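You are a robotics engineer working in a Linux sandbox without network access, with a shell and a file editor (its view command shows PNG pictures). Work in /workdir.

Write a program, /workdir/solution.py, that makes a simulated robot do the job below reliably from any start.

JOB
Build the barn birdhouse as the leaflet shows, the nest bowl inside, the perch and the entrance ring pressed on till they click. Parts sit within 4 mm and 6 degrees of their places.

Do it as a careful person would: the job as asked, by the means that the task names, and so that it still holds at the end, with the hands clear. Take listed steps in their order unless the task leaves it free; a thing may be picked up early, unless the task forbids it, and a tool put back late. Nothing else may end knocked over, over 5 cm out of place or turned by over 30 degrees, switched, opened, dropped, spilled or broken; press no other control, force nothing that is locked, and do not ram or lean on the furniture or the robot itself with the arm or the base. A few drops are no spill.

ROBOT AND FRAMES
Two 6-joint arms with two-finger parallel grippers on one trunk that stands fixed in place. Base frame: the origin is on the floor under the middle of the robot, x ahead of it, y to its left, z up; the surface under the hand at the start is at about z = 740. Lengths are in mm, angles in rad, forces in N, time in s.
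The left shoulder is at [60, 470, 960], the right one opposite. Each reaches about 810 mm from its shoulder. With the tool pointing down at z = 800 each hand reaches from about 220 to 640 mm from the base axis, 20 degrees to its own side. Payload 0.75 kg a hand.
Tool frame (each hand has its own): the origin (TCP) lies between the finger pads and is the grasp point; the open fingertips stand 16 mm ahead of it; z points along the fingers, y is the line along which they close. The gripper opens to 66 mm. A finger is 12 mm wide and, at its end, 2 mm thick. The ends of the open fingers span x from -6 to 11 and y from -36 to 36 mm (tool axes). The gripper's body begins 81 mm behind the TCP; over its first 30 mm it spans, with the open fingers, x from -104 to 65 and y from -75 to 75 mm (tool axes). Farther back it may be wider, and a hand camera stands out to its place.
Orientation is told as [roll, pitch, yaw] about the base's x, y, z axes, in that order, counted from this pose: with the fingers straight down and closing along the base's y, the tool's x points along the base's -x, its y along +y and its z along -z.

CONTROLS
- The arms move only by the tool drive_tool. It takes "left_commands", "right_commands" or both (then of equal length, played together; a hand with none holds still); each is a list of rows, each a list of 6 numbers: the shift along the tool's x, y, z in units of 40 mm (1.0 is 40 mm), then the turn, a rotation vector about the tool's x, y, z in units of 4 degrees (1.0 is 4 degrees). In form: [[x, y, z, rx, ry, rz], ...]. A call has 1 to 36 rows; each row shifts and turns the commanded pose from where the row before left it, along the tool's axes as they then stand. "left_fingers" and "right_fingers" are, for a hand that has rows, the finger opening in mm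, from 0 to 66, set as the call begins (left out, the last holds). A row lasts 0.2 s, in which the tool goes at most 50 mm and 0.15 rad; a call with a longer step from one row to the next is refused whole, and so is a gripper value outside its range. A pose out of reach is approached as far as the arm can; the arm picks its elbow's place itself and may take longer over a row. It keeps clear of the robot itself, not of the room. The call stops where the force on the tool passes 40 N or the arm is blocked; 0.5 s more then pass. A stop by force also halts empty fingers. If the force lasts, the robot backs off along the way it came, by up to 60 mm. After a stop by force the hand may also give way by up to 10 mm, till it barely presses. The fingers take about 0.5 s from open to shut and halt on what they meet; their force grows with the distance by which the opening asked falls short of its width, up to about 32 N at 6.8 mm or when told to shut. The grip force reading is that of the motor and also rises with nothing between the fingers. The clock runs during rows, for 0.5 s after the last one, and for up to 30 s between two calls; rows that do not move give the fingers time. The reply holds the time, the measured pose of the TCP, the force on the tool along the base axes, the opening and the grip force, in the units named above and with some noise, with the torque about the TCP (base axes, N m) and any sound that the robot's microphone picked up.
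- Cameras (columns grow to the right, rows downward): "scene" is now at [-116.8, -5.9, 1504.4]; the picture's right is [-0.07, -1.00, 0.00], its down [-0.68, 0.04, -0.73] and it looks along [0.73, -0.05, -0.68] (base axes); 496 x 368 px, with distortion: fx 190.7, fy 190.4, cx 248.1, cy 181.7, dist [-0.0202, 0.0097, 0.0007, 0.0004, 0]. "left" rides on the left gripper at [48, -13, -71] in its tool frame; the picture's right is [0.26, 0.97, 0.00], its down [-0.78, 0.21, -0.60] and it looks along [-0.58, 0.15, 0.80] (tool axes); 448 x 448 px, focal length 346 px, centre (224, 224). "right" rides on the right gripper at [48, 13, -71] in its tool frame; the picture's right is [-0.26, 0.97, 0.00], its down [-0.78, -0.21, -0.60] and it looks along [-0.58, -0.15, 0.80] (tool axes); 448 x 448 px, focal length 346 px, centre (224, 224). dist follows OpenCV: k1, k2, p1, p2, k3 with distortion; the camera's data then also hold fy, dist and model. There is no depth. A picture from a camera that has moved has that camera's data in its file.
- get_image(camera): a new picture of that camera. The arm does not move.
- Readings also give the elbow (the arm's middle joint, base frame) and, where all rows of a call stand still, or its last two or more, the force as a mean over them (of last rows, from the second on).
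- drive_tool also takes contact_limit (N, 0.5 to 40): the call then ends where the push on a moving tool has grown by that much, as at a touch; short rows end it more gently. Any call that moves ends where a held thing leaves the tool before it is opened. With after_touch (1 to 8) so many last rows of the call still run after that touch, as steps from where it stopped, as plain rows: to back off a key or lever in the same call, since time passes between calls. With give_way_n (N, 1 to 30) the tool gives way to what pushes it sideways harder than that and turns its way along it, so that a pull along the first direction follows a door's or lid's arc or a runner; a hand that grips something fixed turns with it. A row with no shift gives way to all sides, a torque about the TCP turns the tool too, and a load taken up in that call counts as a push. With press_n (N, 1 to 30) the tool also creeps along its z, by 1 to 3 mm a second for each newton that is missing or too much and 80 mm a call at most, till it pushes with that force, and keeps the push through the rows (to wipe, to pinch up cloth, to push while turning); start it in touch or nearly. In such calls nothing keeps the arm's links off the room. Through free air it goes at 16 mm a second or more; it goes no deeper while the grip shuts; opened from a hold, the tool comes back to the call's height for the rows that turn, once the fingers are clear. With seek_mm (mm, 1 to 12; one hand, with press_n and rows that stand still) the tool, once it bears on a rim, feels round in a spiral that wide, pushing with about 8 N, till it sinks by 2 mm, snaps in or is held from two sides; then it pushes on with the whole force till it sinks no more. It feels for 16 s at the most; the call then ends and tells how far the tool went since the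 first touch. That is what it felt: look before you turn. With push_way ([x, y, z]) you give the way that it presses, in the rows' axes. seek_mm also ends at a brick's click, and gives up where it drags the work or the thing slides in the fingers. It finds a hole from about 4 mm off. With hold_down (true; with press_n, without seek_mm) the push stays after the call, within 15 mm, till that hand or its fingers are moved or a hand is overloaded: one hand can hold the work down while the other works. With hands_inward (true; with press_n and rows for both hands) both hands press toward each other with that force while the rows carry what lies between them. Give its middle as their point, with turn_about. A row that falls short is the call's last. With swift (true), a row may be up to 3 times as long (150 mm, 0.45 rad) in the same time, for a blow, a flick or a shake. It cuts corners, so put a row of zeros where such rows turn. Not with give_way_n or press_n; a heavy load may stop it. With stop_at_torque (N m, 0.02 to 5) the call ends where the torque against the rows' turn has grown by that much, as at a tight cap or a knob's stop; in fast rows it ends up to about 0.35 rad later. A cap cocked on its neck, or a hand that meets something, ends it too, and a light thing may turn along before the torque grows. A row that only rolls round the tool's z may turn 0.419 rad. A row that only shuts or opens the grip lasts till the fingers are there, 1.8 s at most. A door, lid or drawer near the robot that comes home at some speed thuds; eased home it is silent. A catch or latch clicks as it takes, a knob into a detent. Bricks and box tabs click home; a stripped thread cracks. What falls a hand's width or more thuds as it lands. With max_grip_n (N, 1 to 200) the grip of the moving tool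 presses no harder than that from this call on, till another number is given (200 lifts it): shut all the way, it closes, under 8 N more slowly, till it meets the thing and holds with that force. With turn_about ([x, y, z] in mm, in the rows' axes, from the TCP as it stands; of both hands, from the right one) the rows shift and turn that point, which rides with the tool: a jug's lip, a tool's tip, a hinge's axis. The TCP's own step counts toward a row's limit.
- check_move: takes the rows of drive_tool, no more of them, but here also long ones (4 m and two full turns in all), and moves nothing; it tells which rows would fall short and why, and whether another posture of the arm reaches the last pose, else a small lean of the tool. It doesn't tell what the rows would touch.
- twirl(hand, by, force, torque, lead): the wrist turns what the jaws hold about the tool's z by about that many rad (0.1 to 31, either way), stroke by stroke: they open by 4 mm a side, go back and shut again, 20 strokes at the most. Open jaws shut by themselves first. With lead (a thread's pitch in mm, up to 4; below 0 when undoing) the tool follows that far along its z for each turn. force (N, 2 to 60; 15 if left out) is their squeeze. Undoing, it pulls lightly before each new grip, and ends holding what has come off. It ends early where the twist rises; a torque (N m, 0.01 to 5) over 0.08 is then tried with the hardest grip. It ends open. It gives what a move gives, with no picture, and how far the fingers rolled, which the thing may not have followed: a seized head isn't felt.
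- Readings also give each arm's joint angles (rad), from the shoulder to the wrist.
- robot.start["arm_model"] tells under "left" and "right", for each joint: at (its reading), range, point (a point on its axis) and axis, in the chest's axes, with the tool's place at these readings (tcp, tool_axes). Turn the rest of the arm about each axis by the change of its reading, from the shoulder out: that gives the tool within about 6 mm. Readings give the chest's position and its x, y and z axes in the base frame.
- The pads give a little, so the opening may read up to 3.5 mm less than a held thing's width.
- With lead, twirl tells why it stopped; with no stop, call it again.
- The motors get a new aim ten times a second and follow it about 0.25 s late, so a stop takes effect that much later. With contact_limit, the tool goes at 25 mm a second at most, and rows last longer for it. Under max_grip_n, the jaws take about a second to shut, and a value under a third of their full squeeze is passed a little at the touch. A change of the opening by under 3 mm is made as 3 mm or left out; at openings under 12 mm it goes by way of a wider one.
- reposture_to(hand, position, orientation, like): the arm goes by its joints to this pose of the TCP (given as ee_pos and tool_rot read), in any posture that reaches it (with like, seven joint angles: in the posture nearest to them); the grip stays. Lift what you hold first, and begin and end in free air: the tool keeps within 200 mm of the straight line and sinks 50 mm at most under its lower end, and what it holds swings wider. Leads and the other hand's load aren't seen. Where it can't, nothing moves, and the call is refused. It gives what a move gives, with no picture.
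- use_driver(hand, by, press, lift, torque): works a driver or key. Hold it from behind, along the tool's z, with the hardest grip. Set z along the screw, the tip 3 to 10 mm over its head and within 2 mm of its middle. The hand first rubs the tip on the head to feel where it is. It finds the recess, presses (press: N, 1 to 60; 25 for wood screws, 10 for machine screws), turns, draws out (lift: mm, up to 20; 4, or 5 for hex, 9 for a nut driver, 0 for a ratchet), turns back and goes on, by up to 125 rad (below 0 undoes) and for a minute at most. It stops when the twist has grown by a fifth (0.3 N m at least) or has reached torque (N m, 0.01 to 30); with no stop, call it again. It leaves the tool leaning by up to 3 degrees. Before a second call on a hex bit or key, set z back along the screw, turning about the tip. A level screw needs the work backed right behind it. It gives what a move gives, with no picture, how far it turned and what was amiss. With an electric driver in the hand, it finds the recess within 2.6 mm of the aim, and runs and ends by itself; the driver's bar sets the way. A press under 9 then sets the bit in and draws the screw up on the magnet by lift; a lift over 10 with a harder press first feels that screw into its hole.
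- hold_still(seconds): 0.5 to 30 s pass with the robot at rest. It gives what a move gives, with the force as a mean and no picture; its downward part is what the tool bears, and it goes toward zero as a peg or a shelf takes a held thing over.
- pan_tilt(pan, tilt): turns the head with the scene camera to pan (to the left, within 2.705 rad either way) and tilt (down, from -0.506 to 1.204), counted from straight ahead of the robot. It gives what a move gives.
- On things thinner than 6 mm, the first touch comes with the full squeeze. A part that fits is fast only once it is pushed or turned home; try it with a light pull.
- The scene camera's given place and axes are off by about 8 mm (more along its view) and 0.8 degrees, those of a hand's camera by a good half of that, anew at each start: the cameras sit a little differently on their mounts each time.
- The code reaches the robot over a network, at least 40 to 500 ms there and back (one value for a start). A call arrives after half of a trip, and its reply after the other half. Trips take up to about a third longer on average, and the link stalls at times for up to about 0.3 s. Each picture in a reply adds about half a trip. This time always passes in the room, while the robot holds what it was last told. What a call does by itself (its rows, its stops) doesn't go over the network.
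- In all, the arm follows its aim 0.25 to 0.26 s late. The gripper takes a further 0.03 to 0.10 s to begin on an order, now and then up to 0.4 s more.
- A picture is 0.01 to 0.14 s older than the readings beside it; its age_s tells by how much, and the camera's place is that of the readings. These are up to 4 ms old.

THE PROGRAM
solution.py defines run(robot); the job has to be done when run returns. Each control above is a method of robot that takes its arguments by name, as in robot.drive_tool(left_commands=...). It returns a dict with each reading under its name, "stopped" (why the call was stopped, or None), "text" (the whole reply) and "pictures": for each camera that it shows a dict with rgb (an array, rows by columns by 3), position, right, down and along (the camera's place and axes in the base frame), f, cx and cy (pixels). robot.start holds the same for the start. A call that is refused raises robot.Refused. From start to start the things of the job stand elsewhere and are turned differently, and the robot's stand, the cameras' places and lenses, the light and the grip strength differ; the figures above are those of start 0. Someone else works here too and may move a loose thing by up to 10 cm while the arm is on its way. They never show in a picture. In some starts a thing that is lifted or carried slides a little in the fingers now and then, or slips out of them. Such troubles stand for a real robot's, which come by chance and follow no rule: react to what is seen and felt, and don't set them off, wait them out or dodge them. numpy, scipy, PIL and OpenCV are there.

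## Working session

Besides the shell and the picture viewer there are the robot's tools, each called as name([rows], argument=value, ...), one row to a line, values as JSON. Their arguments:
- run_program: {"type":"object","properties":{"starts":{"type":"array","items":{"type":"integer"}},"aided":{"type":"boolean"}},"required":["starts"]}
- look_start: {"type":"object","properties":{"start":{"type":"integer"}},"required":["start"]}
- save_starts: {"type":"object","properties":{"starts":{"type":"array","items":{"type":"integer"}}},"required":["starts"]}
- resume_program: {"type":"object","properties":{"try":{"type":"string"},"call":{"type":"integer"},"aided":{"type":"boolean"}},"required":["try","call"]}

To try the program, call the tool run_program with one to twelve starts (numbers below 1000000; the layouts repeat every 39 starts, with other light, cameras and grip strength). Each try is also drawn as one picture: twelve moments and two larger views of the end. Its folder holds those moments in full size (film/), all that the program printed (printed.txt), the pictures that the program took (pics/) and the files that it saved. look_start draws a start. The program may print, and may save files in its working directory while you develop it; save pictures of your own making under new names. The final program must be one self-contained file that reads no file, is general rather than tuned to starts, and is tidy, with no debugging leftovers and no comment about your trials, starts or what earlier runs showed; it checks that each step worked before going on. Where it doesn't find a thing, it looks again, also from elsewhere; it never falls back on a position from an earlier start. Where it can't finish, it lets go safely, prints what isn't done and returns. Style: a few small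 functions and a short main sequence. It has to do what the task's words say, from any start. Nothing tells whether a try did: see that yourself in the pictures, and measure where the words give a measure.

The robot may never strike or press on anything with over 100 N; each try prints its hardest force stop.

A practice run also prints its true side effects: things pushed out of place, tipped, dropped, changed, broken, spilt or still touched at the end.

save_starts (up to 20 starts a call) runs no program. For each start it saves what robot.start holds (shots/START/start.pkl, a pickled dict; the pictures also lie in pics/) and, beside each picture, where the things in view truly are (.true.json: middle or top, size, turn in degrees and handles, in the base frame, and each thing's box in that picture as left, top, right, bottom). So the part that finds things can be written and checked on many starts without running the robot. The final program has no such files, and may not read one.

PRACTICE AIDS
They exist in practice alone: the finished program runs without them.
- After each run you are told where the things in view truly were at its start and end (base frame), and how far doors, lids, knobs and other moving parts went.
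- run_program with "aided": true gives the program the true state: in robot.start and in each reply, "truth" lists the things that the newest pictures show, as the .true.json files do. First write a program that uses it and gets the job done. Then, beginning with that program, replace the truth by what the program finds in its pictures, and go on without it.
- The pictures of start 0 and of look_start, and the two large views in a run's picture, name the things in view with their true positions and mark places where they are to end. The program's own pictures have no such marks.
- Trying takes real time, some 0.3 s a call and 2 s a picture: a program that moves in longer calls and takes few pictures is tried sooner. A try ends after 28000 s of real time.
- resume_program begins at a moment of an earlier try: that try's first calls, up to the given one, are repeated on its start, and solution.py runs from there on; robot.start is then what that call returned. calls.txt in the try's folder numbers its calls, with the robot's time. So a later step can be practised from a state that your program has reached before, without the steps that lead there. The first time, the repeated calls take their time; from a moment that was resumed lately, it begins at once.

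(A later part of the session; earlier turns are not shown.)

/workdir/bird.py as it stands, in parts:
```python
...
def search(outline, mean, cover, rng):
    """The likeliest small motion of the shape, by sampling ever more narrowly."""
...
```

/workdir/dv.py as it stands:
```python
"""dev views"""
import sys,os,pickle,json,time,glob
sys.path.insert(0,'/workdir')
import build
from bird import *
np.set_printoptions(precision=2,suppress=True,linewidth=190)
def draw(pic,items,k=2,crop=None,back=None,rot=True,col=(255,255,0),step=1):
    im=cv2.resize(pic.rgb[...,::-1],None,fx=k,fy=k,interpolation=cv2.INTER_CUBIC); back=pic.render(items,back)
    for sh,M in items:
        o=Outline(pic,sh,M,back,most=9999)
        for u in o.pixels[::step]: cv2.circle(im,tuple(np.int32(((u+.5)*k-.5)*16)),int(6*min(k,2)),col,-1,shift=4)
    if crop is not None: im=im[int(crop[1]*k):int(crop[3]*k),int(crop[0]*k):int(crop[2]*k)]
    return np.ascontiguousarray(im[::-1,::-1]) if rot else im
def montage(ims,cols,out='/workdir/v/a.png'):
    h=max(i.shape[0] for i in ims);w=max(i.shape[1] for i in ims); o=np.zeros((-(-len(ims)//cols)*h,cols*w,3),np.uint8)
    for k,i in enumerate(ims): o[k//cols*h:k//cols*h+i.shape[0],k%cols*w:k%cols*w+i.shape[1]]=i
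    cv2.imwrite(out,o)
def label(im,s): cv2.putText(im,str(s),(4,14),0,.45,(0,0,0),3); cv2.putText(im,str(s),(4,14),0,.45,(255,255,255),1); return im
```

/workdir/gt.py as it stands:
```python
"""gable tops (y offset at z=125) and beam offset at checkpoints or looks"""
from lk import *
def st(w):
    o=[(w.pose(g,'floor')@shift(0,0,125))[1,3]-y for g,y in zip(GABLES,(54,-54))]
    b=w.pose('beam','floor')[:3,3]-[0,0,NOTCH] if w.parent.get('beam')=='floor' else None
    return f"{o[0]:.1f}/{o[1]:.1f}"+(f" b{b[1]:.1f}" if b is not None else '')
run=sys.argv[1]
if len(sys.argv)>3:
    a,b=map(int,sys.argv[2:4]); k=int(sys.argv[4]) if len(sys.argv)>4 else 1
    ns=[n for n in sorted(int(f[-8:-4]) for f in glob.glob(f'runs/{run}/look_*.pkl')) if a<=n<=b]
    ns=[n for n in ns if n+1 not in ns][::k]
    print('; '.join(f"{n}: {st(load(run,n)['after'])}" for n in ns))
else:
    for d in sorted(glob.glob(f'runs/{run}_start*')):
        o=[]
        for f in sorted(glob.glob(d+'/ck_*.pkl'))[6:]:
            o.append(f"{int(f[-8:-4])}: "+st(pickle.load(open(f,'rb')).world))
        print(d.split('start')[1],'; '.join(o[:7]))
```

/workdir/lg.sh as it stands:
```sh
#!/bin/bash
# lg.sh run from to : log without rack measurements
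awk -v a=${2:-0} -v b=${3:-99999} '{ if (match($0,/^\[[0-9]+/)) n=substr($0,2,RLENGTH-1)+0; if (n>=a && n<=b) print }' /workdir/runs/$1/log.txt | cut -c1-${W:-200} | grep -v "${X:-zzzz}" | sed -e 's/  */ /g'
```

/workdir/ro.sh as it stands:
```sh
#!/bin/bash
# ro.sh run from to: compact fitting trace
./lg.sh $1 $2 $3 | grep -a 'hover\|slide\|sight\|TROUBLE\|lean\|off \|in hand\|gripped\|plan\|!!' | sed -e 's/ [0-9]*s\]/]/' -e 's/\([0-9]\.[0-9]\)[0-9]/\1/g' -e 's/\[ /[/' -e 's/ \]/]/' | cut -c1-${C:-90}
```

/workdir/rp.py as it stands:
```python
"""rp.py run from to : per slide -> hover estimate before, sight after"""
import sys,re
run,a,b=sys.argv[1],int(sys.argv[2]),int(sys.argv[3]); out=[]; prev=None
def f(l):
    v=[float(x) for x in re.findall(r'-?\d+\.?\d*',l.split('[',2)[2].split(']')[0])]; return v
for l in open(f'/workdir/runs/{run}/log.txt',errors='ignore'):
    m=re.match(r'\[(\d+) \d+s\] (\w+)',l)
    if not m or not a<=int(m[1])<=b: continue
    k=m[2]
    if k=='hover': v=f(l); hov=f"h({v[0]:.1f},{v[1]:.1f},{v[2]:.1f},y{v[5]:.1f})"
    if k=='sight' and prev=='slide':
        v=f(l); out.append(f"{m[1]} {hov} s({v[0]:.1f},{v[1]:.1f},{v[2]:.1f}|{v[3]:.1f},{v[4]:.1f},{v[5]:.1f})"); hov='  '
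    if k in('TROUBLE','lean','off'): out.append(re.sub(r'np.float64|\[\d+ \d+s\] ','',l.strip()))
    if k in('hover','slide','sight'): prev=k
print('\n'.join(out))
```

```bash
cd /workdir && python rp.py 030_start111 514 640 | tail -22; grep -a '!!' runs/030_start111/log.txt | tail -4 | cut -c1-130;  python gt.py 030_start111 514 630 3; awk '$1>=606 && $1<=626' runs/030_start111/moves.txt | cut -c1-150
```

```text
541 h(0.4,-0.5,10.0,y-0.2) s(0.5,-2.6,9.9|0.9,0.9,-0.1)
550 h(0.1,0.2,9.8,y-0.0) s(0.2,-5.3,9.8|0.5,0.9,1.0)
559 h(0.8,-1.2,10.2,y-0.5) s(0.9,-1.6,11.0|1.0,0.7,-0.1)
568 h(-0.1,0.9,10.6,y0.2) s(-0.0,-1.0,11.1|1.2,0.9,-0.2)
571    s(-2.7,0.1,12.8|1.1,-0.8,0.8)
TROUBLE the right arm was stopped
TROUBLE the right arm was stopped
TROUBLE the right arm was stopped
TROUBLE the right arm was stopped
[577 1351s]   !! drive_tool stopped in row 2 (right hand): the force on the tool passed its limit at 40 N (the readings are from a
[590 1374s]   !! drive_tool stopped in row 2 (right hand): the force on the tool passed its limit at 40 N (the readings are from a
[604 1399s]   !! drive_tool stopped in row 5 (right hand): the force on the tool passed its limit at 40 N (the readings are from a
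[617 1422s]   !! drive_tool stopped in row 4 (right hand): the force on the tool passed its limit at 40 N (the readings are from a
516: 0.8/-0.2 b-0.9; 529: 0.9/-0.2 b-0.9; 544: 5.0/3.5 b0.5; 559: 7.6/7.5 b-0.2; 571: 7.6/8.9 b1.3; 587: 2.8/4.4 b0.8; 609: -1.0/-0.2 b1.0; 630: -2.5/-1.7 b1.8
606 1402.2 drive_tool right 2 [372.7 -41.4 936.1] F [ 4. -0.  9.] w 7.0 q [0.848, 0.555, 1.951, 2.773, 0.749, -0.91]
607 1403.7 drive_tool left 2 [ 407.2   64.6 1028.9] F [ 0. -1. -5.] w 65.8 q [-0.735, 0.495, 1.188, -0.409, 1.022, -2.46]
610 1409.6 drive_tool right 3 [375.  -43.8 935.1] F [ 9.  2. 28.] w 7.0 q [0.833, 0.574, 1.957, 2.764, 0.81, -0.894]
611 1411.5 drive_tool right 5 [372.9 -43.5 935.7] F [10. -1. 25.] w 7.0 q [0.838, 0.575, 1.963, 2.773, 0.824, -0.889]
614 1416.6 drive_tool right 3 [367.4 -43.5 938.2] F [12.  3. 15.] w 7.0 q [0.839, 0.564, 1.973, 2.75, 0.831, -0.903]
615 1418.1 drive_tool right 2 [369.7 -43.7 937.3] F [ 9. -5. 35.] w 7.0 q [0.842, 0.574, 1.973, 2.779, 0.848, -0.915]
616 1420.0 drive_tool right 5 [371.4 -42.1 936.2] F [15.  4. 26.] w 7.0 q [0.836, 0.576, 1.96, 2.751, 0.826, -0.874]
617 1421.8 drive_tool right 7 [373.4 -44.2 935.9] F [ 2. -0.  2.] w 7.0 q [0.834, 0.575, 1.963, 2.766, 0.826, -0.875]
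618 1423.8 drive_tool right 5 [372.7 -43.2 935.8] F [ 4. -3. 10.] w 7.0 q [0.828, 0.56, 1.951, 2.708, 0.772, -0.865]
619 1425.9 drive_tool right 5 [364.4 -42.3 938.8] F [ 5.  1. -1.] w 7.3 q [0.838, 0.516, 1.95, 2.643, 0.674, -0.812]
620 1431.2 drive_tool right 21 [ 506.4 -273.2  843.4] F [-5.  4. 10.] w 7.3 q [0.027, 0.929, 1.484, 1.33, 1.26, 0.774]
622 1434.0 drive_tool right 4 [ 516.  -273.7  842.1] F [-6.  3. 25.] w 7.3 q [0.02, 0.966, 1.441, 1.355, 1.286, 0.778]
623 1435.9 drive_tool right 5 [ 514.7 -277.3  842.2] F [ 5.  2. 18.] w 7.3 q [0.012, 0.966, 1.441, 1.344, 1.297, 0.782]
624 1437.9 drive_tool right 5 [ 517.1 -281.2  841.9] F [ 7. -0. 19.] w 7.3 q [0.004, 0.962, 1.445, 1.345, 1.286, 0.782]
625 1439.9 drive_tool right 5 [ 518.1 -281.6  841.9] F [ 5.  3. 19.] w 7.3 q [0.005, 0.961, 1.439, 1.336, 1.282, 0.785]
626 1441.9 drive_tool right 5 [ 519.6 -283.6  841.4] F [ 6.  2. 21.] w 7.3 q [0.001, 0.961, 1.441, 1.34, 1.277, 0.777]
```

```bash
cd /workdir && ./ro.sh 030_start111 514 541; python lk.py 030_start111 525 528 529 531 532 540 c=3
```

```text
[523] gripped first panel 7.3 [0.4 1.2 1.1 0.1 0.1 0.0]
[525] in hand first panel 7.3 [-4. -0.5 1.1 -0.3 -1.6 -0.5]
[529] sight [24.8 -25.1 16.8 -0.0 5.5 -3.4] -17.6
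[533] hover [1.2 -0.8 10.0 0.2 1.1 -0.3] -10.4
[535] sight [2.3 -1.8 9.9 0.3 1.1 -0.4] -10.4
[538] hover [0.3 -0.4 10.0 0.4 0.5 -0.2] -10.5
[539] slide [-1.0 -1.7 9.8 0.8 0.9 -0.0] -10.6
[541] sight [0.5 -2.6 9.8 0.9 0.8 -0.1] -10.7Traceback (most recent call last):
  File "/workdir/lk.py", line 26, in <module>
    plain=a.endswith('!'); a=a.rstrip('!'); n,_,c=a.partition('@'); r=load(run,n)
                                                                      ~~~~^^^^^^^
  File "/workdir/lk.py", line 4, in load
    f=glob.glob(f'/workdir/runs/{run}/look_{int(n):04d}.pkl')[0]; r=pickle.load(open(f,'rb'))
      ~~~~~~~~~~~~~~~~~~~~~~~~~~~~~~~~~~~~~~~~~~~~~~~~~~~~~~~^^^
IndexError: list index out of range
```

View /workdir/v/a.png

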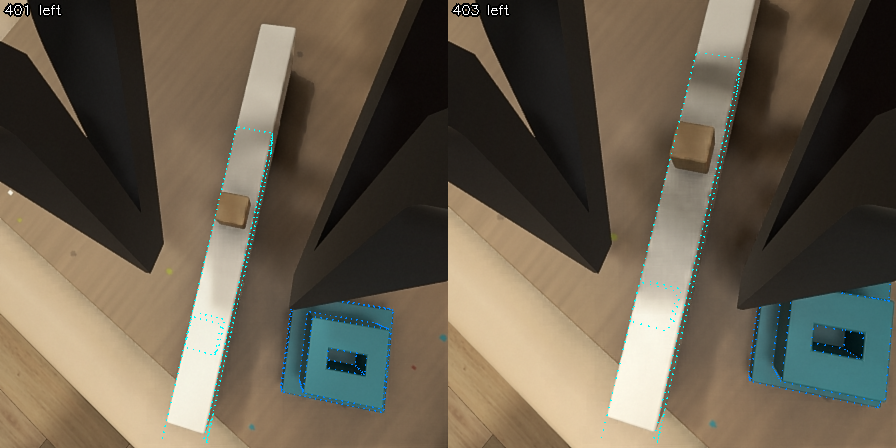

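```bash
cd /workdir && X='wall\|perch\|ring\|settle' W=100 ./lg.sh 030_start111 524 535 | head -30; awk '$1>=523 && $1<=533' runs/030_start111/moves.txt | cut -c1-150;  python lk.py 030_start111 525 528 529 534 535 540 c=3
```

```text
[525 1246s] r first panel: ok q0.61 f0.68 n197 s2.0 d6.0/1.7
[525 1246s] in hand first panel 7.3 [-4. -0.58 1.1 -0.36 -1.65 -0.53]
[528 1258s] l floor: ok q0.68 f0.62 n203 s0.7 d0.4/0.1
[528 1258s] l flower gable: ok q0.44 f0.62 n164 s1.4 d0.5/0.4
[528 1258s] l front gable: ok q0.68 f0.72 n81 s0.7 d0.2/0.2
[528 1258s] l beam: ok q0.68 f0.65 n249 s1.2 d0.1/0.7
[528 1258s] l first panel: ok q0.60 f0.89 n357 s5.4 d34.5/5.6 x2
[529 1258s] r floor: NO q0.00 f0.00 n3 s0.0 d0.0/0.0
[529 1258s] r flower gable: NO q0.40 f0.26 n38 s1.4 d0.2/0.1
[529 1258s] r front gable: ok q0.46 f0.57 n100 s2.3 d0.2/0.3
[529 1258s] r first panel: ok q0.75 f0.51 n279 s0.8 d0.2/0.0
[529 1258s] sight [ 24.87 -25.14 16.83 -0.04 5.55 -3.41] -17.6
[533 1270s] hover [ 1.27 -0.88 10.08 0.29 1.17 -0.31] -10.4
[534 1270s] l floor: ok q0.60 f0.54 n219 s0.9 d0.6/0.0
[534 1270s] l flower gable: ok q0.36 f0.49 n169 s1.5 d0.5/0.3
[534 1270s] l front gable: ok q0.60 f0.61 n70 s2.6 d0.6/1.0
[534 1270s] l beam: ok q0.41 f0.51 n273 s5.2 d2.7/1.2
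[534 1270s] l first panel: ok q0.53 f0.90 n200 s0.5 d0.4/0.2
[535 1270s] r floor: NO q0.15 f0.14 n38 s0.7 d0.1/0.0
[535 1270s] r flower gable: NO q0.23 f0.35 n72 s2.3 d0.8/0.1
[535 1270s] r front gable: ok q0.56 f0.69 n39 s2.5 d0.4/0.4
[535 1270s] r beam: NO q0.50 f0.88 n214 s8.0 d2.3/2.2
[535 1270s] r first panel: ok q0.69 f0.54 n277 s1.4 d0.3/0.2
[535 1270s] sight [ 2.37 -1.81 9.98 0.31 1.19 -0.45] -10.4
523 1243.5 drive_tool right 4 [ 520.  -306.4  805.4] F [-5.  0.  1.] w 7.3 q [-0.031, 1.0, 1.436, 1.26, 1.206, 0.779]
524 1246.1 drive_tool right 8 [ 516.8 -305.4  831.8] F [ 9. -0. -6.] w 7.3 q [-0.03, 0.934, 1.458, 1.242, 1.228, 0.836]
526 1252.3 drive_tool right 20 [407.  -72.1 933.3] F [ 5.  5. -7.] w 7.3 q [0.71, 0.562, 1.934, 2.561, 0.764, -0.699]
527 1258.0 drive_tool left 23 [ 429.4   76.3 1018.2] F [-6.  5. -0.] w 65.8 q [-0.605, 0.525, 1.259, -0.749, 0.99, -2.197]
530 1264.3 drive_tool right 10 [383.9 -50.  937. ] F [ 1. -0.  4.] w 7.3 q [0.787, 0.582, 1.946, 2.672, 0.837, -0.858]
531 1265.7 drive_tool right 2 [383.5 -50.9 935.8] F [ 2. -1.  5.] w 7.3 q [0.787, 0.588, 1.951, 2.682, 0.855, -0.867]
532 1267.7 drive_tool right 5 [384.2 -49.8 934.7] F [7. 3. 2.] w 7.0 q [0.785, 0.587, 1.943, 2.665, 0.835, -0.838]
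533 1269.7 drive_tool right 5 [384.  -50.6 934.8] F [6. 3. 2.] w 7.0 q [0.786, 0.586, 1.947, 2.672, 0.838, -0.839]
```

View /workdir/v/a.png

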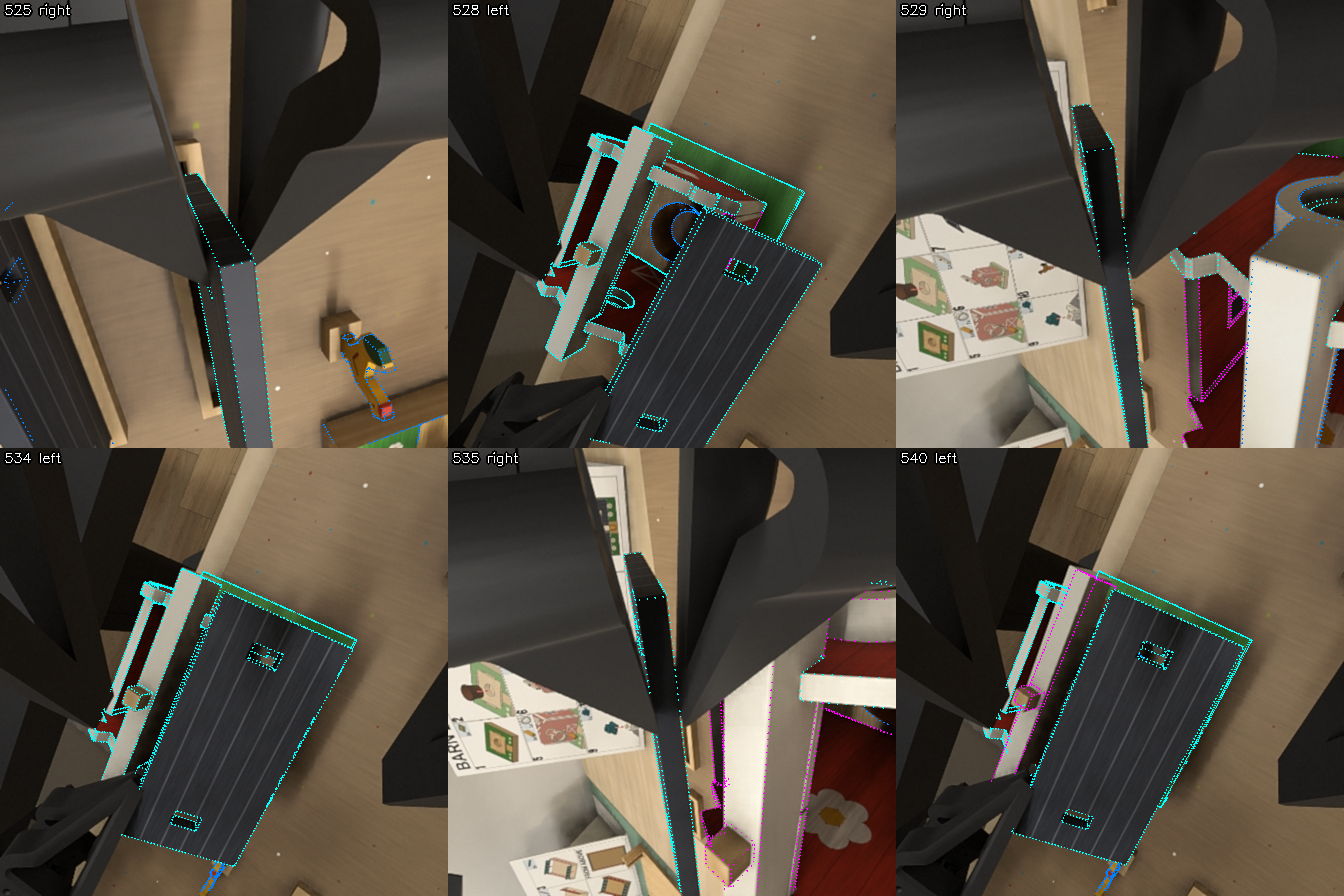

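```bash
cd /workdir && cat > sl.py <<'EOF'
"""in-hand jumps"""
import sys,re,glob
for d in sorted(sum([glob.glob(f'/workdir/runs/{r}_start*') for r in sys.argv[1:]],[])):
    held=None; o=[]; n=0
    for l in open(d+'/log.txt',errors='ignore'):
        m=re.match(r'\[(\d+) \d+s\] gripped (.*?) \d',l)
        if m: held=m[2]; k=0; n+=1
        if held and re.search(r'\] (set down|slide|TROUBLE|hover)',l): held=None
        m=held and re.match(rf'\[(\d+) \d+s\] +(\w) {held}: (ok|NO) q(\S+) f(\S+) n(\d+) s\S+ d(\S+)/(\S+)',l)
        if m and (float(m[7])>5.5 or float(m[8])>5) and m[3]=='ok': o.append(f'{held}@{m[1]} {m[7]}/{m[8]}')
    print(d[-11:],n,'; '.join(o))
EOF
python sl.py 029 030 | awk 'NF>2'
```

```text
029_start42 9 far wall@137 7.7/3.4
029_start51 9 floor@136 6.3/3.6; far wall@178 8.6/3.8; flower gable@261 7.0/0.8
30_start111 11 first panel@525 6.0/1.7; first panel@528 34.5/5.6
030_start78 15 flower gable@201 5.6/1.6; cupola@525 3.2/5.7
030_start83 19 ring@122 0.4/6.4
030_start84 15 first panel@449 6.0/0.9
030_start88 10 flower gable@189 6.3/2.5
030_start99 19 beam@455 2.4/5.5; beam@458 2.7/6.1
```

```bash
cd /workdir && for a in "80 194 267" "88 211 326" "92 242 314" "108 240 302" "99 275 335" "83 306 363"; do set -- $a; echo == $1; python rp.py 030_start$1 $(($2+1)) $3; done; grep -a 'review\|off ' runs/030_start78/log.txt | tail -15 | tr '\n' ' ' | sed 's/\[[0-9]* [0-9]*s\]//g'
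```

```text
== 80
254 h(0.2,-0.0,1.7,y0.0) s(0.0,0.2,-5.7|-0.2,-0.1,-0.2)
257    s(0.2,-0.2,-8.2|-0.1,0.2,-0.1)
260    s(-0.0,0.3,-10.9|0.6,0.1,-0.0)
263    s(0.2,-0.0,-11.2|0.6,0.1,0.3)
off front gable 0.3 0.2
== 88
243 h(0.8,-1.1,3.9,y0.1) s(0.5,-0.3,-1.6|-0.6,-0.2,-0.0)
246    s(1.7,-2.0,0.6|0.1,-0.1,-0.0)
249    s(2.4,-5.6,0.8|-0.6,-0.2,0.0)
252    s(2.7,-6.8,0.9|-1.5,-0.2,-0.4)
255    s(2.5,-7.4,0.8|-0.9,-0.1,-0.5)
TROUBLE the front gable sticks
271 h(-0.2,-0.4,3.4,y0.0) s(1.4,-2.0,0.7|-0.6,-0.2,-0.6)
274    s(1.9,-3.5,2.0|-0.5,-0.1,-0.0)
287 h(0.2,0.0,2.1,y0.1) s(1.2,-3.0,0.6|-1.7,-0.3,0.1)
290    s(-0.3,-3.2,1.0|-0.8,-0.1,-0.4)
293    s(-0.2,-3.1,1.1|-0.5,-0.1,-0.6)
307 h(0.2,1.1,1.2,y-0.1) s(1.3,0.4,-1.2|-1.1,-0.6,-0.1)
310    s(0.5,0.1,-4.8|0.0,-0.2,-0.4)
313    s(1.2,0.1,-10.1|-0.2,-0.6,-0.1)
316    s(0.8,-0.3,-10.4|-0.0,-0.1,0.1)
319    s(0.2,0.2,-11.2|0.4,0.5,0.1)
322    s(0.6,-0.4,-11.3|0.3,0.8,0.2)
off front gable 0.2 0.1
== 92
269 h(0.4,0.4,1.5,y0.1) s(1.4,-0.2,-0.1|-0.5,-0.3,0.0)
272    s(2.2,-1.8,3.0|-0.5,-0.2,-0.0)
284 h(-0.0,0.2,2.4,y0.2) s(1.0,0.1,-0.6|-0.6,-0.4,0.0)
287    s(0.1,-0.9,0.9|-0.2,-0.3,-0.2)
290    s(0.1,-0.2,0.7|-0.4,0.0,0.3)
301 h(-0.1,0.5,3.4,y-0.1) s(0.4,0.5,-2.8|-0.6,-0.2,-0.3)
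304    s(0.3,0.0,-10.1|-0.2,-0.2,-0.0)
307    s(0.2,0.1,-9.9|0.4,0.2,0.0)
310    s(0.7,0.1,-12.2|0.4,0.1,0.0)
off front gable 0.6 0.2
== 108
275 h(-0.0,-0.4,2.6,y-0.1) s(1.0,0.2,-0.1|-0.2,0.1,0.1)
278    s(-1.0,-3.1,0.8|-0.7,0.2,-0.2)
292 h(0.9,-0.8,3.3,y-0.2) s(0.1,0.4,-1.5|-0.9,-0.0,-0.2)
295    s(-0.4,0.1,-10.4|-0.0,-0.0,-0.0)
298    s(0.0,0.3,-11.8|0.4,0.2,-0.5)
off front gable 0.6 0.5
== 99
325 h(0.1,0.3,1.8,y-0.1) s(0.0,-0.3,-5.1|-0.2,0.2,-0.2)
328    s(0.2,-0.3,-9.6|-0.0,0.4,-0.0)
331    s(0.2,0.2,-12.7|0.2,0.2,-0.3)
off front gable 0.3 0.4
== 83
336 h(0.2,0.3,1.4,y-0.1) s(0.1,-0.3,-1.1|-0.3,-0.2,0.0)
339    s(-0.7,-2.5,1.2|-0.9,0.3,-0.3)
350 h(-0.4,-0.2,0.7,y-0.1) s(-0.8,-0.2,-4.0|-0.8,0.1,-0.2)
353    s(-1.3,-0.5,-10.4|-0.5,0.3,-0.1)
356    s(-0.4,0.0,-10.2|0.5,0.6,-0.1)
359    s(-0.4,-0.5,-12.8|0.2,0.3,-0.0)
off front gable 0.5 0.2
 off cupola 0.7 0.5  off hat 0.5 0.5  off vane 0.6 1.1  review {'near wall', 'perch', 'ring', 'hat', 'first panel', 'second panel', 'cupola', 'front gable', 'floor', 'bowl', 'flower gable', 'vane', 'beam'}  off bowl 1.1 0.1  off far wall 0.0 0.0  off near wall 0.2 0.1  off flower gable 0.5 0.3  off front gable 1.8 6.5  off beam 0.7 1.2  off first panel 1.4 0.6  off second panel 1.1 0.4  off cupola 0.7 0.7  off hat 0.6 1.1  off vane 1.0 1.3 
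```

```bash
cd /workdir && wc -l src/*.py
```

```text
   78 src/s1_geometry.py
  232 src/s2_shapes.py
  220 src/s3_vision.py
   72 src/s4_kinematics.py
  148 src/s5_world.py
  203 src/s6_arm.py
  174 src/s7_eyes.py
  249 src/s8_plan.py
  126 src/s9_scout.py
  487 src/sa_build.py
   15 src/sb_main.py
 2004 total
```

```bash
cd /workdir && cat src/s1*.py src/s2*.py
```

```text
"""Builds the barn birdhouse with two arms and their hand cameras."""
import contextlib
import copy
import functools
import heapq
import itertools

import cv2
import numpy as np
from scipy.spatial.distance import cdist
from scipy.spatial.transform import Rotation

# ---------------------------------------------------------------- geometry

EYE = np.eye(4)
X, Y, Z = np.eye(3)
norm = np.linalg.norm
inv = np.linalg.inv


class Trouble(Exception):
    """A step did not work out."""


def pose(turn=np.eye(3), place=(0, 0, 0)):
    out = np.eye(4)
    out[:3, :3], out[:3, 3] = turn, place
    return out


def shift(*place):
    return pose(place=np.hstack(place))


def spin(axis, degrees):
    return pose(Rotation.from_rotvec(np.radians(degrees) * unit(axis)).as_matrix())


def unit(vector):
    return np.asarray(vector, float) / (norm(vector, axis=-1, keepdims=True) + 1e-12)


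def carry(frame, points):
    return np.asarray(points, float) @ frame[:3, :3].T + frame[:3, 3]


def to_pose(twist):
    return pose(cv2.Rodrigues(np.array(twist[3:], float))[0], twist[:3])


def to_twist(frame):
    return np.r_[frame[:3, 3], Rotation.from_matrix(frame[:3, :3]).as_rotvec()]


def about(point, motion):
    return shift(point) @ motion @ shift(-np.asarray(point, float))


def adjoint(frame):
    """Maps a small motion given in the frame to the same motion in its parent."""
    turn = frame[:3, :3]
    return np.block([[turn, np.cross(frame[:3, 3], turn.T).T], [np.zeros((3, 3)), turn]])


def gap(first, second):
    """Distance (mm) and angle (degrees) between two poses."""
    twist = to_twist(inv(first) @ second)
    return norm(twist[:3]), np.degrees(norm(twist[3:]))


def between(first, second, share):
    return first @ to_pose(to_twist(inv(first) @ second) * share)


def spread(mm, degrees):
    """Covariance of a pose from its standard deviations."""
    return np.diag(np.r_[np.ones(3) * mm, np.ones(3) * np.radians(degrees)] ** 2)


# ---------------------------------------------------------------- the kit's shapes

UPRIGHT = spin(X, 90)
SLOPE = 30
EAVE = np.array([58, 105.4])
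UPHILL = np.array([-np.cos(np.radians(SLOPE)), np.sin(np.radians(SLOPE))])
OUTWARD = np.array([UPHILL[1], -UPHILL[0]])
NOTCH, HOLE, PEG, TAB = 123.5, 88.3, 46.3, 12.6


def rect(width, height, x=0, y=0):
    return np.array([[-1, -1], [1, -1], [1, 1], [-1, 1]]) * [width / 2, height / 2] + [x, y]


def circle(radius, x=0, y=0, corners=28):
    angle = np.arange(corners) * 2 * np.pi / corners
    return np.c_[x + radius * np.cos(angle), y + radius * np.sin(angle)]


def mirrored(half):
    return np.vstack([half, (np.array(half) * [-1, 1])[::-1]])


def level(outline, z):
    return np.c_[outline, np.full(len(outline), float(z))]


class Shape:
    """Painted faces and sampled edges for the cameras, boxes for clearance."""

    def __init__(self, *boxes):
        self.faces, self.edges = [], np.zeros((0, 3, 3))
        self.boxes = np.array(boxes, float).reshape(-1, 2, 3)

    def edge(self, start, end, facing=np.zeros(3)):
        count = max(1, round(norm(end - start) / 2))
        points = start + np.outer((np.arange(count) + .5) / count, end - start)
        rows = np.stack(np.broadcast_arrays(points, unit(end - start), facing), 1)
        self.edges = np.concatenate([self.edges, rows])

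    def loop(self, corners):
        for start, end in zip(corners, np.roll(corners, -1, 0)):
            self.edge(start, end)
        return self

    def face(self, outline, z, paint, frame=EYE, holes=()):
        loops = [carry(frame, level(loop, z)) for loop in [outline, *holes]]
        self.faces.append((loops, paint))
        for corners in loops:
            self.loop(corners)
        return self

    def skirt(self, low, high, paint, frame=EYE):
        low, high = carry(frame, low), carry(frame, high)
        for i in range(len(low)):
            self.faces.append(([np.array([low[i - 1], low[i], high[i], high[i - 1]])], paint))
            before, after = unit(low[i - 1] - low[i - 2]), unit(low[i] - low[i - 1])
            rounded = before @ after > .9
            facing = unit(np.cross(before + after, high[i - 1] - low[i - 1]))
            self.edge(low[i - 1], high[i - 1], facing * rounded)
        return self

    def prism(self, outline, z0, z1, paint, side=None, frame=EYE, holes=(), ends=((), ())):
        self.face(outline, z0, paint, frame, [*holes, *ends[0]])
        self.face(outline, z1, paint, frame, [*holes, *ends[1]])
        for loop in [outline, *holes]:
            self.skirt(level(loop, z0), level(loop, z1), side or paint, frame)
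        return self

    def pit(self, outline, z0, z1, paint):
        return self.skirt(level(outline, z0), level(outline, z1), paint).face(outline, z1, paint)

    def decal(self, outline, paint, layer=1, holes=()):
        for side in (-1, 1):
            self.face(outline, side * (4 + .03 * layer), paint, UPRIGHT, holes)
        return self

    def hull(self):
        """Points on the boxes' surfaces, to test the clearance of a carried part."""
        grids = [itertools.product(*[np.linspace(a, b, 2 + int((b - a) / 14)) for a, b in box.T])
                 for box in self.boxes]
        return np.array(list(itertools.chain(*grids)))


def floor_shape():
    slots = [rect(72.7, 8.7, 0, s * 54) for s in (-1, 1)] + [rect(8.7, 56.7, s * 54) for s in (-1, 1)]
    shape = Shape([(-80, -100, -26), (80, 80, 0)])
    lawn, seat = rect(160, 180, 0, -10), circle(22.6)
    shape.face(lawn, 0, "green", holes=slots + [seat]).pit(lawn, 0, -26, "wood")
    for slot in slots:
        shape.pit(slot, 0, -13, "shade")
    shape.pit(seat, 0, -14, "wood").face(rect(100, 100), .03, "wood", holes=[seat])
    return shape.face(rect(32, 41.6, 0, -79.2), .03, "wood")


def wall_shape():
    outline = mirrored([(27, -TAB), (28, 1 - TAB), (28, 0), (49.5, 0), (49.5, 103.5)])
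    shape = Shape([(-49.5, -4, 0), (49.5, 4, 103.5)], [(-28, -4, -TAB), (28, 4, 0)])
    shape.prism(outline, -4, 4, "red", "white", UPRIGHT).decal(rect(35, 35, 0, 60.4), "white")
    for a in (-1, 1):
        shape.decal(rect(4.2, 103.5, a * 47.4, 51.75), "white")
        for b in (-1, 1):
            shape.decal(rect(14, 14, a * 8, 60.4 + b * 8), "navy", 2)
    return shape


def gable_shape(front):
    roof = [(0, 0), (17, 0), (17, 10), (18, 11), (31.7, 11), (32.7, 10), (32.7, 0), (58.3, 0)]
    half = [(35, -TAB), (36, 1 - TAB), (36, 0), (58, 0)]
    half += [EAVE + s * UPHILL + h * OUTWARD for s, h in roof] + [(7.5, NOTCH)]
    boxes = [[(-58, -4, 0), (58, 4, 108)], [(-36, -4, -TAB), (36, 4, 0)], [(-48, -4, 108), (48, 4, NOTCH)],
             [(7.5, -4, NOTCH), (40, 4, 133)], [(-40, -4, NOTCH), (-7.5, 4, 133)]]
    if front:
        boxes += [[(-16, -10, HOLE - 16), (16, -4, HOLE + 16)], [(-3, -13, PEG - 3), (3, -4, PEG + 3)]]
    holes = [circle(14, 0, HOLE)] if front else []
    shape = Shape(*boxes).prism(mirrored(half), -4, 4, "red", "white", UPRIGHT, holes)
    for side in (-1, 1):
        shape.decal(rect(4.6, 104, side * 55.7, 52), "white")
    if front:
        shape.prism(circle(17.1, 0, HOLE), 4.03, 10, "wood", frame=UPRIGHT, holes=holes)
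        shape.prism(circle(3, 0, PEG, 16), 4.03, 12.8, "wood", frame=UPRIGHT)
    return shape


def panel_shape():
    holes = [rect(9.7, 16.3, side * 54.2, 4.2) for side in (-1, 1)]
    return Shape([(-76, -4, -37), (76, 4, 37)]).prism(rect(152, 74), -4, 4, "navy", None, UPRIGHT, holes)


def beam_shape():
    shape = Shape([(-7, -76, 0), (7, 76, 24)], [(-7, -49, -4), (7, 49, 0)], [(-5, -5, 24), (5, 5, 35)])
    shape.prism(rect(14, 152), 0, 24, "white").pit(rect(14, 98), 0, -4, "white")
    return shape.prism(rect(10, 10), 24.03, 35, "wood")


def cupola_shape():
    socket = rect(10.8, 10.8)
    shape = Shape([(-14, -14, 0), (14, 14, 28)], [(-5, -5, 28), (5, 5, 35)])
    shape.prism(rect(28, 28), 0, 28, "white", ends=([socket], [])).pit(socket, 0, 11, "shade")
    return shape.prism(rect(10, 10), 28.03, 35, "wood")


def hat_shape():
    socket, slot = rect(10.6, 10.6), rect(12.8, 6.6)
    shape = Shape([(-19, -19, 0), (19, 19, 7.5)], [(-13, -13, 7.5), (13, 13, 23.5)])
    shape.prism(rect(38, 38), 0, 7.5, "teal", ends=([socket], [])).pit(socket, 0, 7.5, "deep")
    shape.prism(rect(26, 26), 7.53, 23.5, "teal", ends=([], [slot]))
    return shape.pit(slot, 23.5, 10.5, "deep")


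def vane_shape():
    outline = [(4.2, -12.7), (6, -10.9), (6, 0), (9, 0), (9, 3.7), (7, 6.7), (16.5, 14.8), (17.8, 29),
               (23.6, 31.7), (16.7, 40.3), (11.5, 40.5), (7, 33), (4.2, 23.5), (-6, 24), (-13, 33),
               (-17.5, 38.7), (-25.4, 32.5), (-23.7, 18.3), (-14.8, 13.4), (-7, 6.7), (-9, 3.7), (-9, 0),
               (-6, 0), (-6, -10.9), (-4.2, -12.7)]
    shape = Shape([(-25, -3, 13), (23, 3, 40)], [(-9, -3, 0), (9, 3, 13)], [(-6, -3, -12.7), (6, 3, 0)])
    return shape.prism(np.array(outline), -3, 3, "yellow", frame=UPRIGHT)


def ring_shape():
    shape = Shape([(-24, -10, -6), (24, 10, 6)], [(-10, -24, -6), (10, 24, 6)], [(-18, -18, -6), (18, 18, 6)])
    return shape.prism(circle(24), -6, 6, "white", holes=[circle(17.3)])


def perch_shape():
    rim, socket, cap = circle(6.5, corners=20), circle(3.3, corners=16), circle(5, corners=20)
    shape = Shape([(-6, -6, -18), (6, 6, 18)]).face(rim, -18, "yellow", holes=[socket])
    shape.skirt(level(rim, -18), level(rim, 16.5), "yellow").pit(socket, -18, -8, "ochre")
    return shape.skirt(level(rim, 16.5), level(cap, 18), "yellow").face(cap, 18, "yellow")


def bowl_shape():
    foot, rim, lining = circle(21.3), circle(27.8), circle(18.7)
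    shape = Shape([(-26, -12, 13), (26, 12, 34)], [(-12, -26, 13), (12, 26, 34)], [(-20, -20, 0), (20, 20, 34)])
    shape.faces += Shape().skirt(level(lining, 5), level(rim * .96, 34.3), "brown").faces
    shape.skirt(level(foot, 13), level(foot, 0), "brown").face(lining, 5, "lining")
    return shape.skirt(level(foot, 13), level(rim, 34.3), "brown").loop(level(rim, 34.3))


def finger_section(opening, side, z):
    """The four corners of a finger's cross-section at z in the tool's frame."""
    share = (16 - z) / 51
    back, front, inner, outer = np.array([-1.2, 8.8, 0, 1.8]) + share * np.array([-18.2, 10.1, 4.9, 22.6])
    corners = np.array([(back, inner), (front, inner), (front, outer), (back, outer)])
    return level((corners + [0, opening / 2]) * [1, side], z)


def fingers_shape(opening):
    shape = Shape()
    for side in (-1, 1):
        tip, middle, root = [finger_section(opening, side, z) for z in (16, -30, -62)]
        shape.skirt(tip, middle, "black").face(tip[:, :2], 16, "black")
        shape.faces += Shape().skirt(middle, root, "black").faces
    return shape


def board_shape():
    """The project board with its racks, and the leaflet behind it."""
    shape = Shape([(-170, -400, -6), (170, 400, 0)]).face(rect(340, 800), 0, "board")
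    for name, size in RACKS.items():
        x, y = RACKED[name][:2, 3]
        shape.prism(rect(*size, x, y), .03, 12, "wood")
        shape.boxes = np.r_[shape.boxes, [level(rect(*size, x, y), 0)[[0, 2]] + [[0, 0, 0], [0, 0, 12]]]]
    steps = [[(near + 28 * k, -20 - half, 67 * k - 6), (400, half - 20, 67 * k + 61)]
             for k in range(4) for near, half in ((200, 230), (218, 310))]
    shape.boxes = np.r_[shape.boxes, steps]
    return shape


def joined(frames):
    """One shape of several parts at these poses."""
    shape = Shape()
    for name, frame in frames.items():
        part = SHAPES[name]
        shape.faces += [([carry(frame, loop) for loop in loops], paint) for loops, paint in part.faces]
        shape.edges = np.r_[shape.edges, part.edges @ frame[:3, :3].T + np.outer([1, 0, 0], frame[:3, 3])]
    return shape


TABLE, BOARD = 740, 746
RACKED = {name: shift(x, y, z) @ spin(Z, yaw) for name, x, y, z, yaw in [
    ("far wall", 30, 322, TAB, -90), ("near wall", 30, 178, TAB, -90),
    ("flower gable", 130, 325, TAB, -90), ("front gable", 130, 180, TAB, -90),
    ("first panel", 60, -255, 37, -90), ("second panel", 130, -255, 37, -90), ("vane", -25, -202, 12.7, 90)]}
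RACKS = {"far wall": (25, 73), "near wall": (25, 73), "flower gable": (25, 89), "front gable": (25, 89),
         "first panel": (25, 169), "second panel": (25, 169), "vane": (23, 29)}
SHAPES = {
    "floor": floor_shape(), "bowl": bowl_shape(), "far wall": wall_shape(), "near wall": wall_shape(),
    "flower gable": gable_shape(False), "front gable": gable_shape(True), "perch": perch_shape(),
    "ring": ring_shape(), "beam": beam_shape(), "first panel": panel_shape(), "second panel": panel_shape(),
    "cupola": cupola_shape(), "hat": hat_shape(), "vane": vane_shape(), "board": board_shape()}
```

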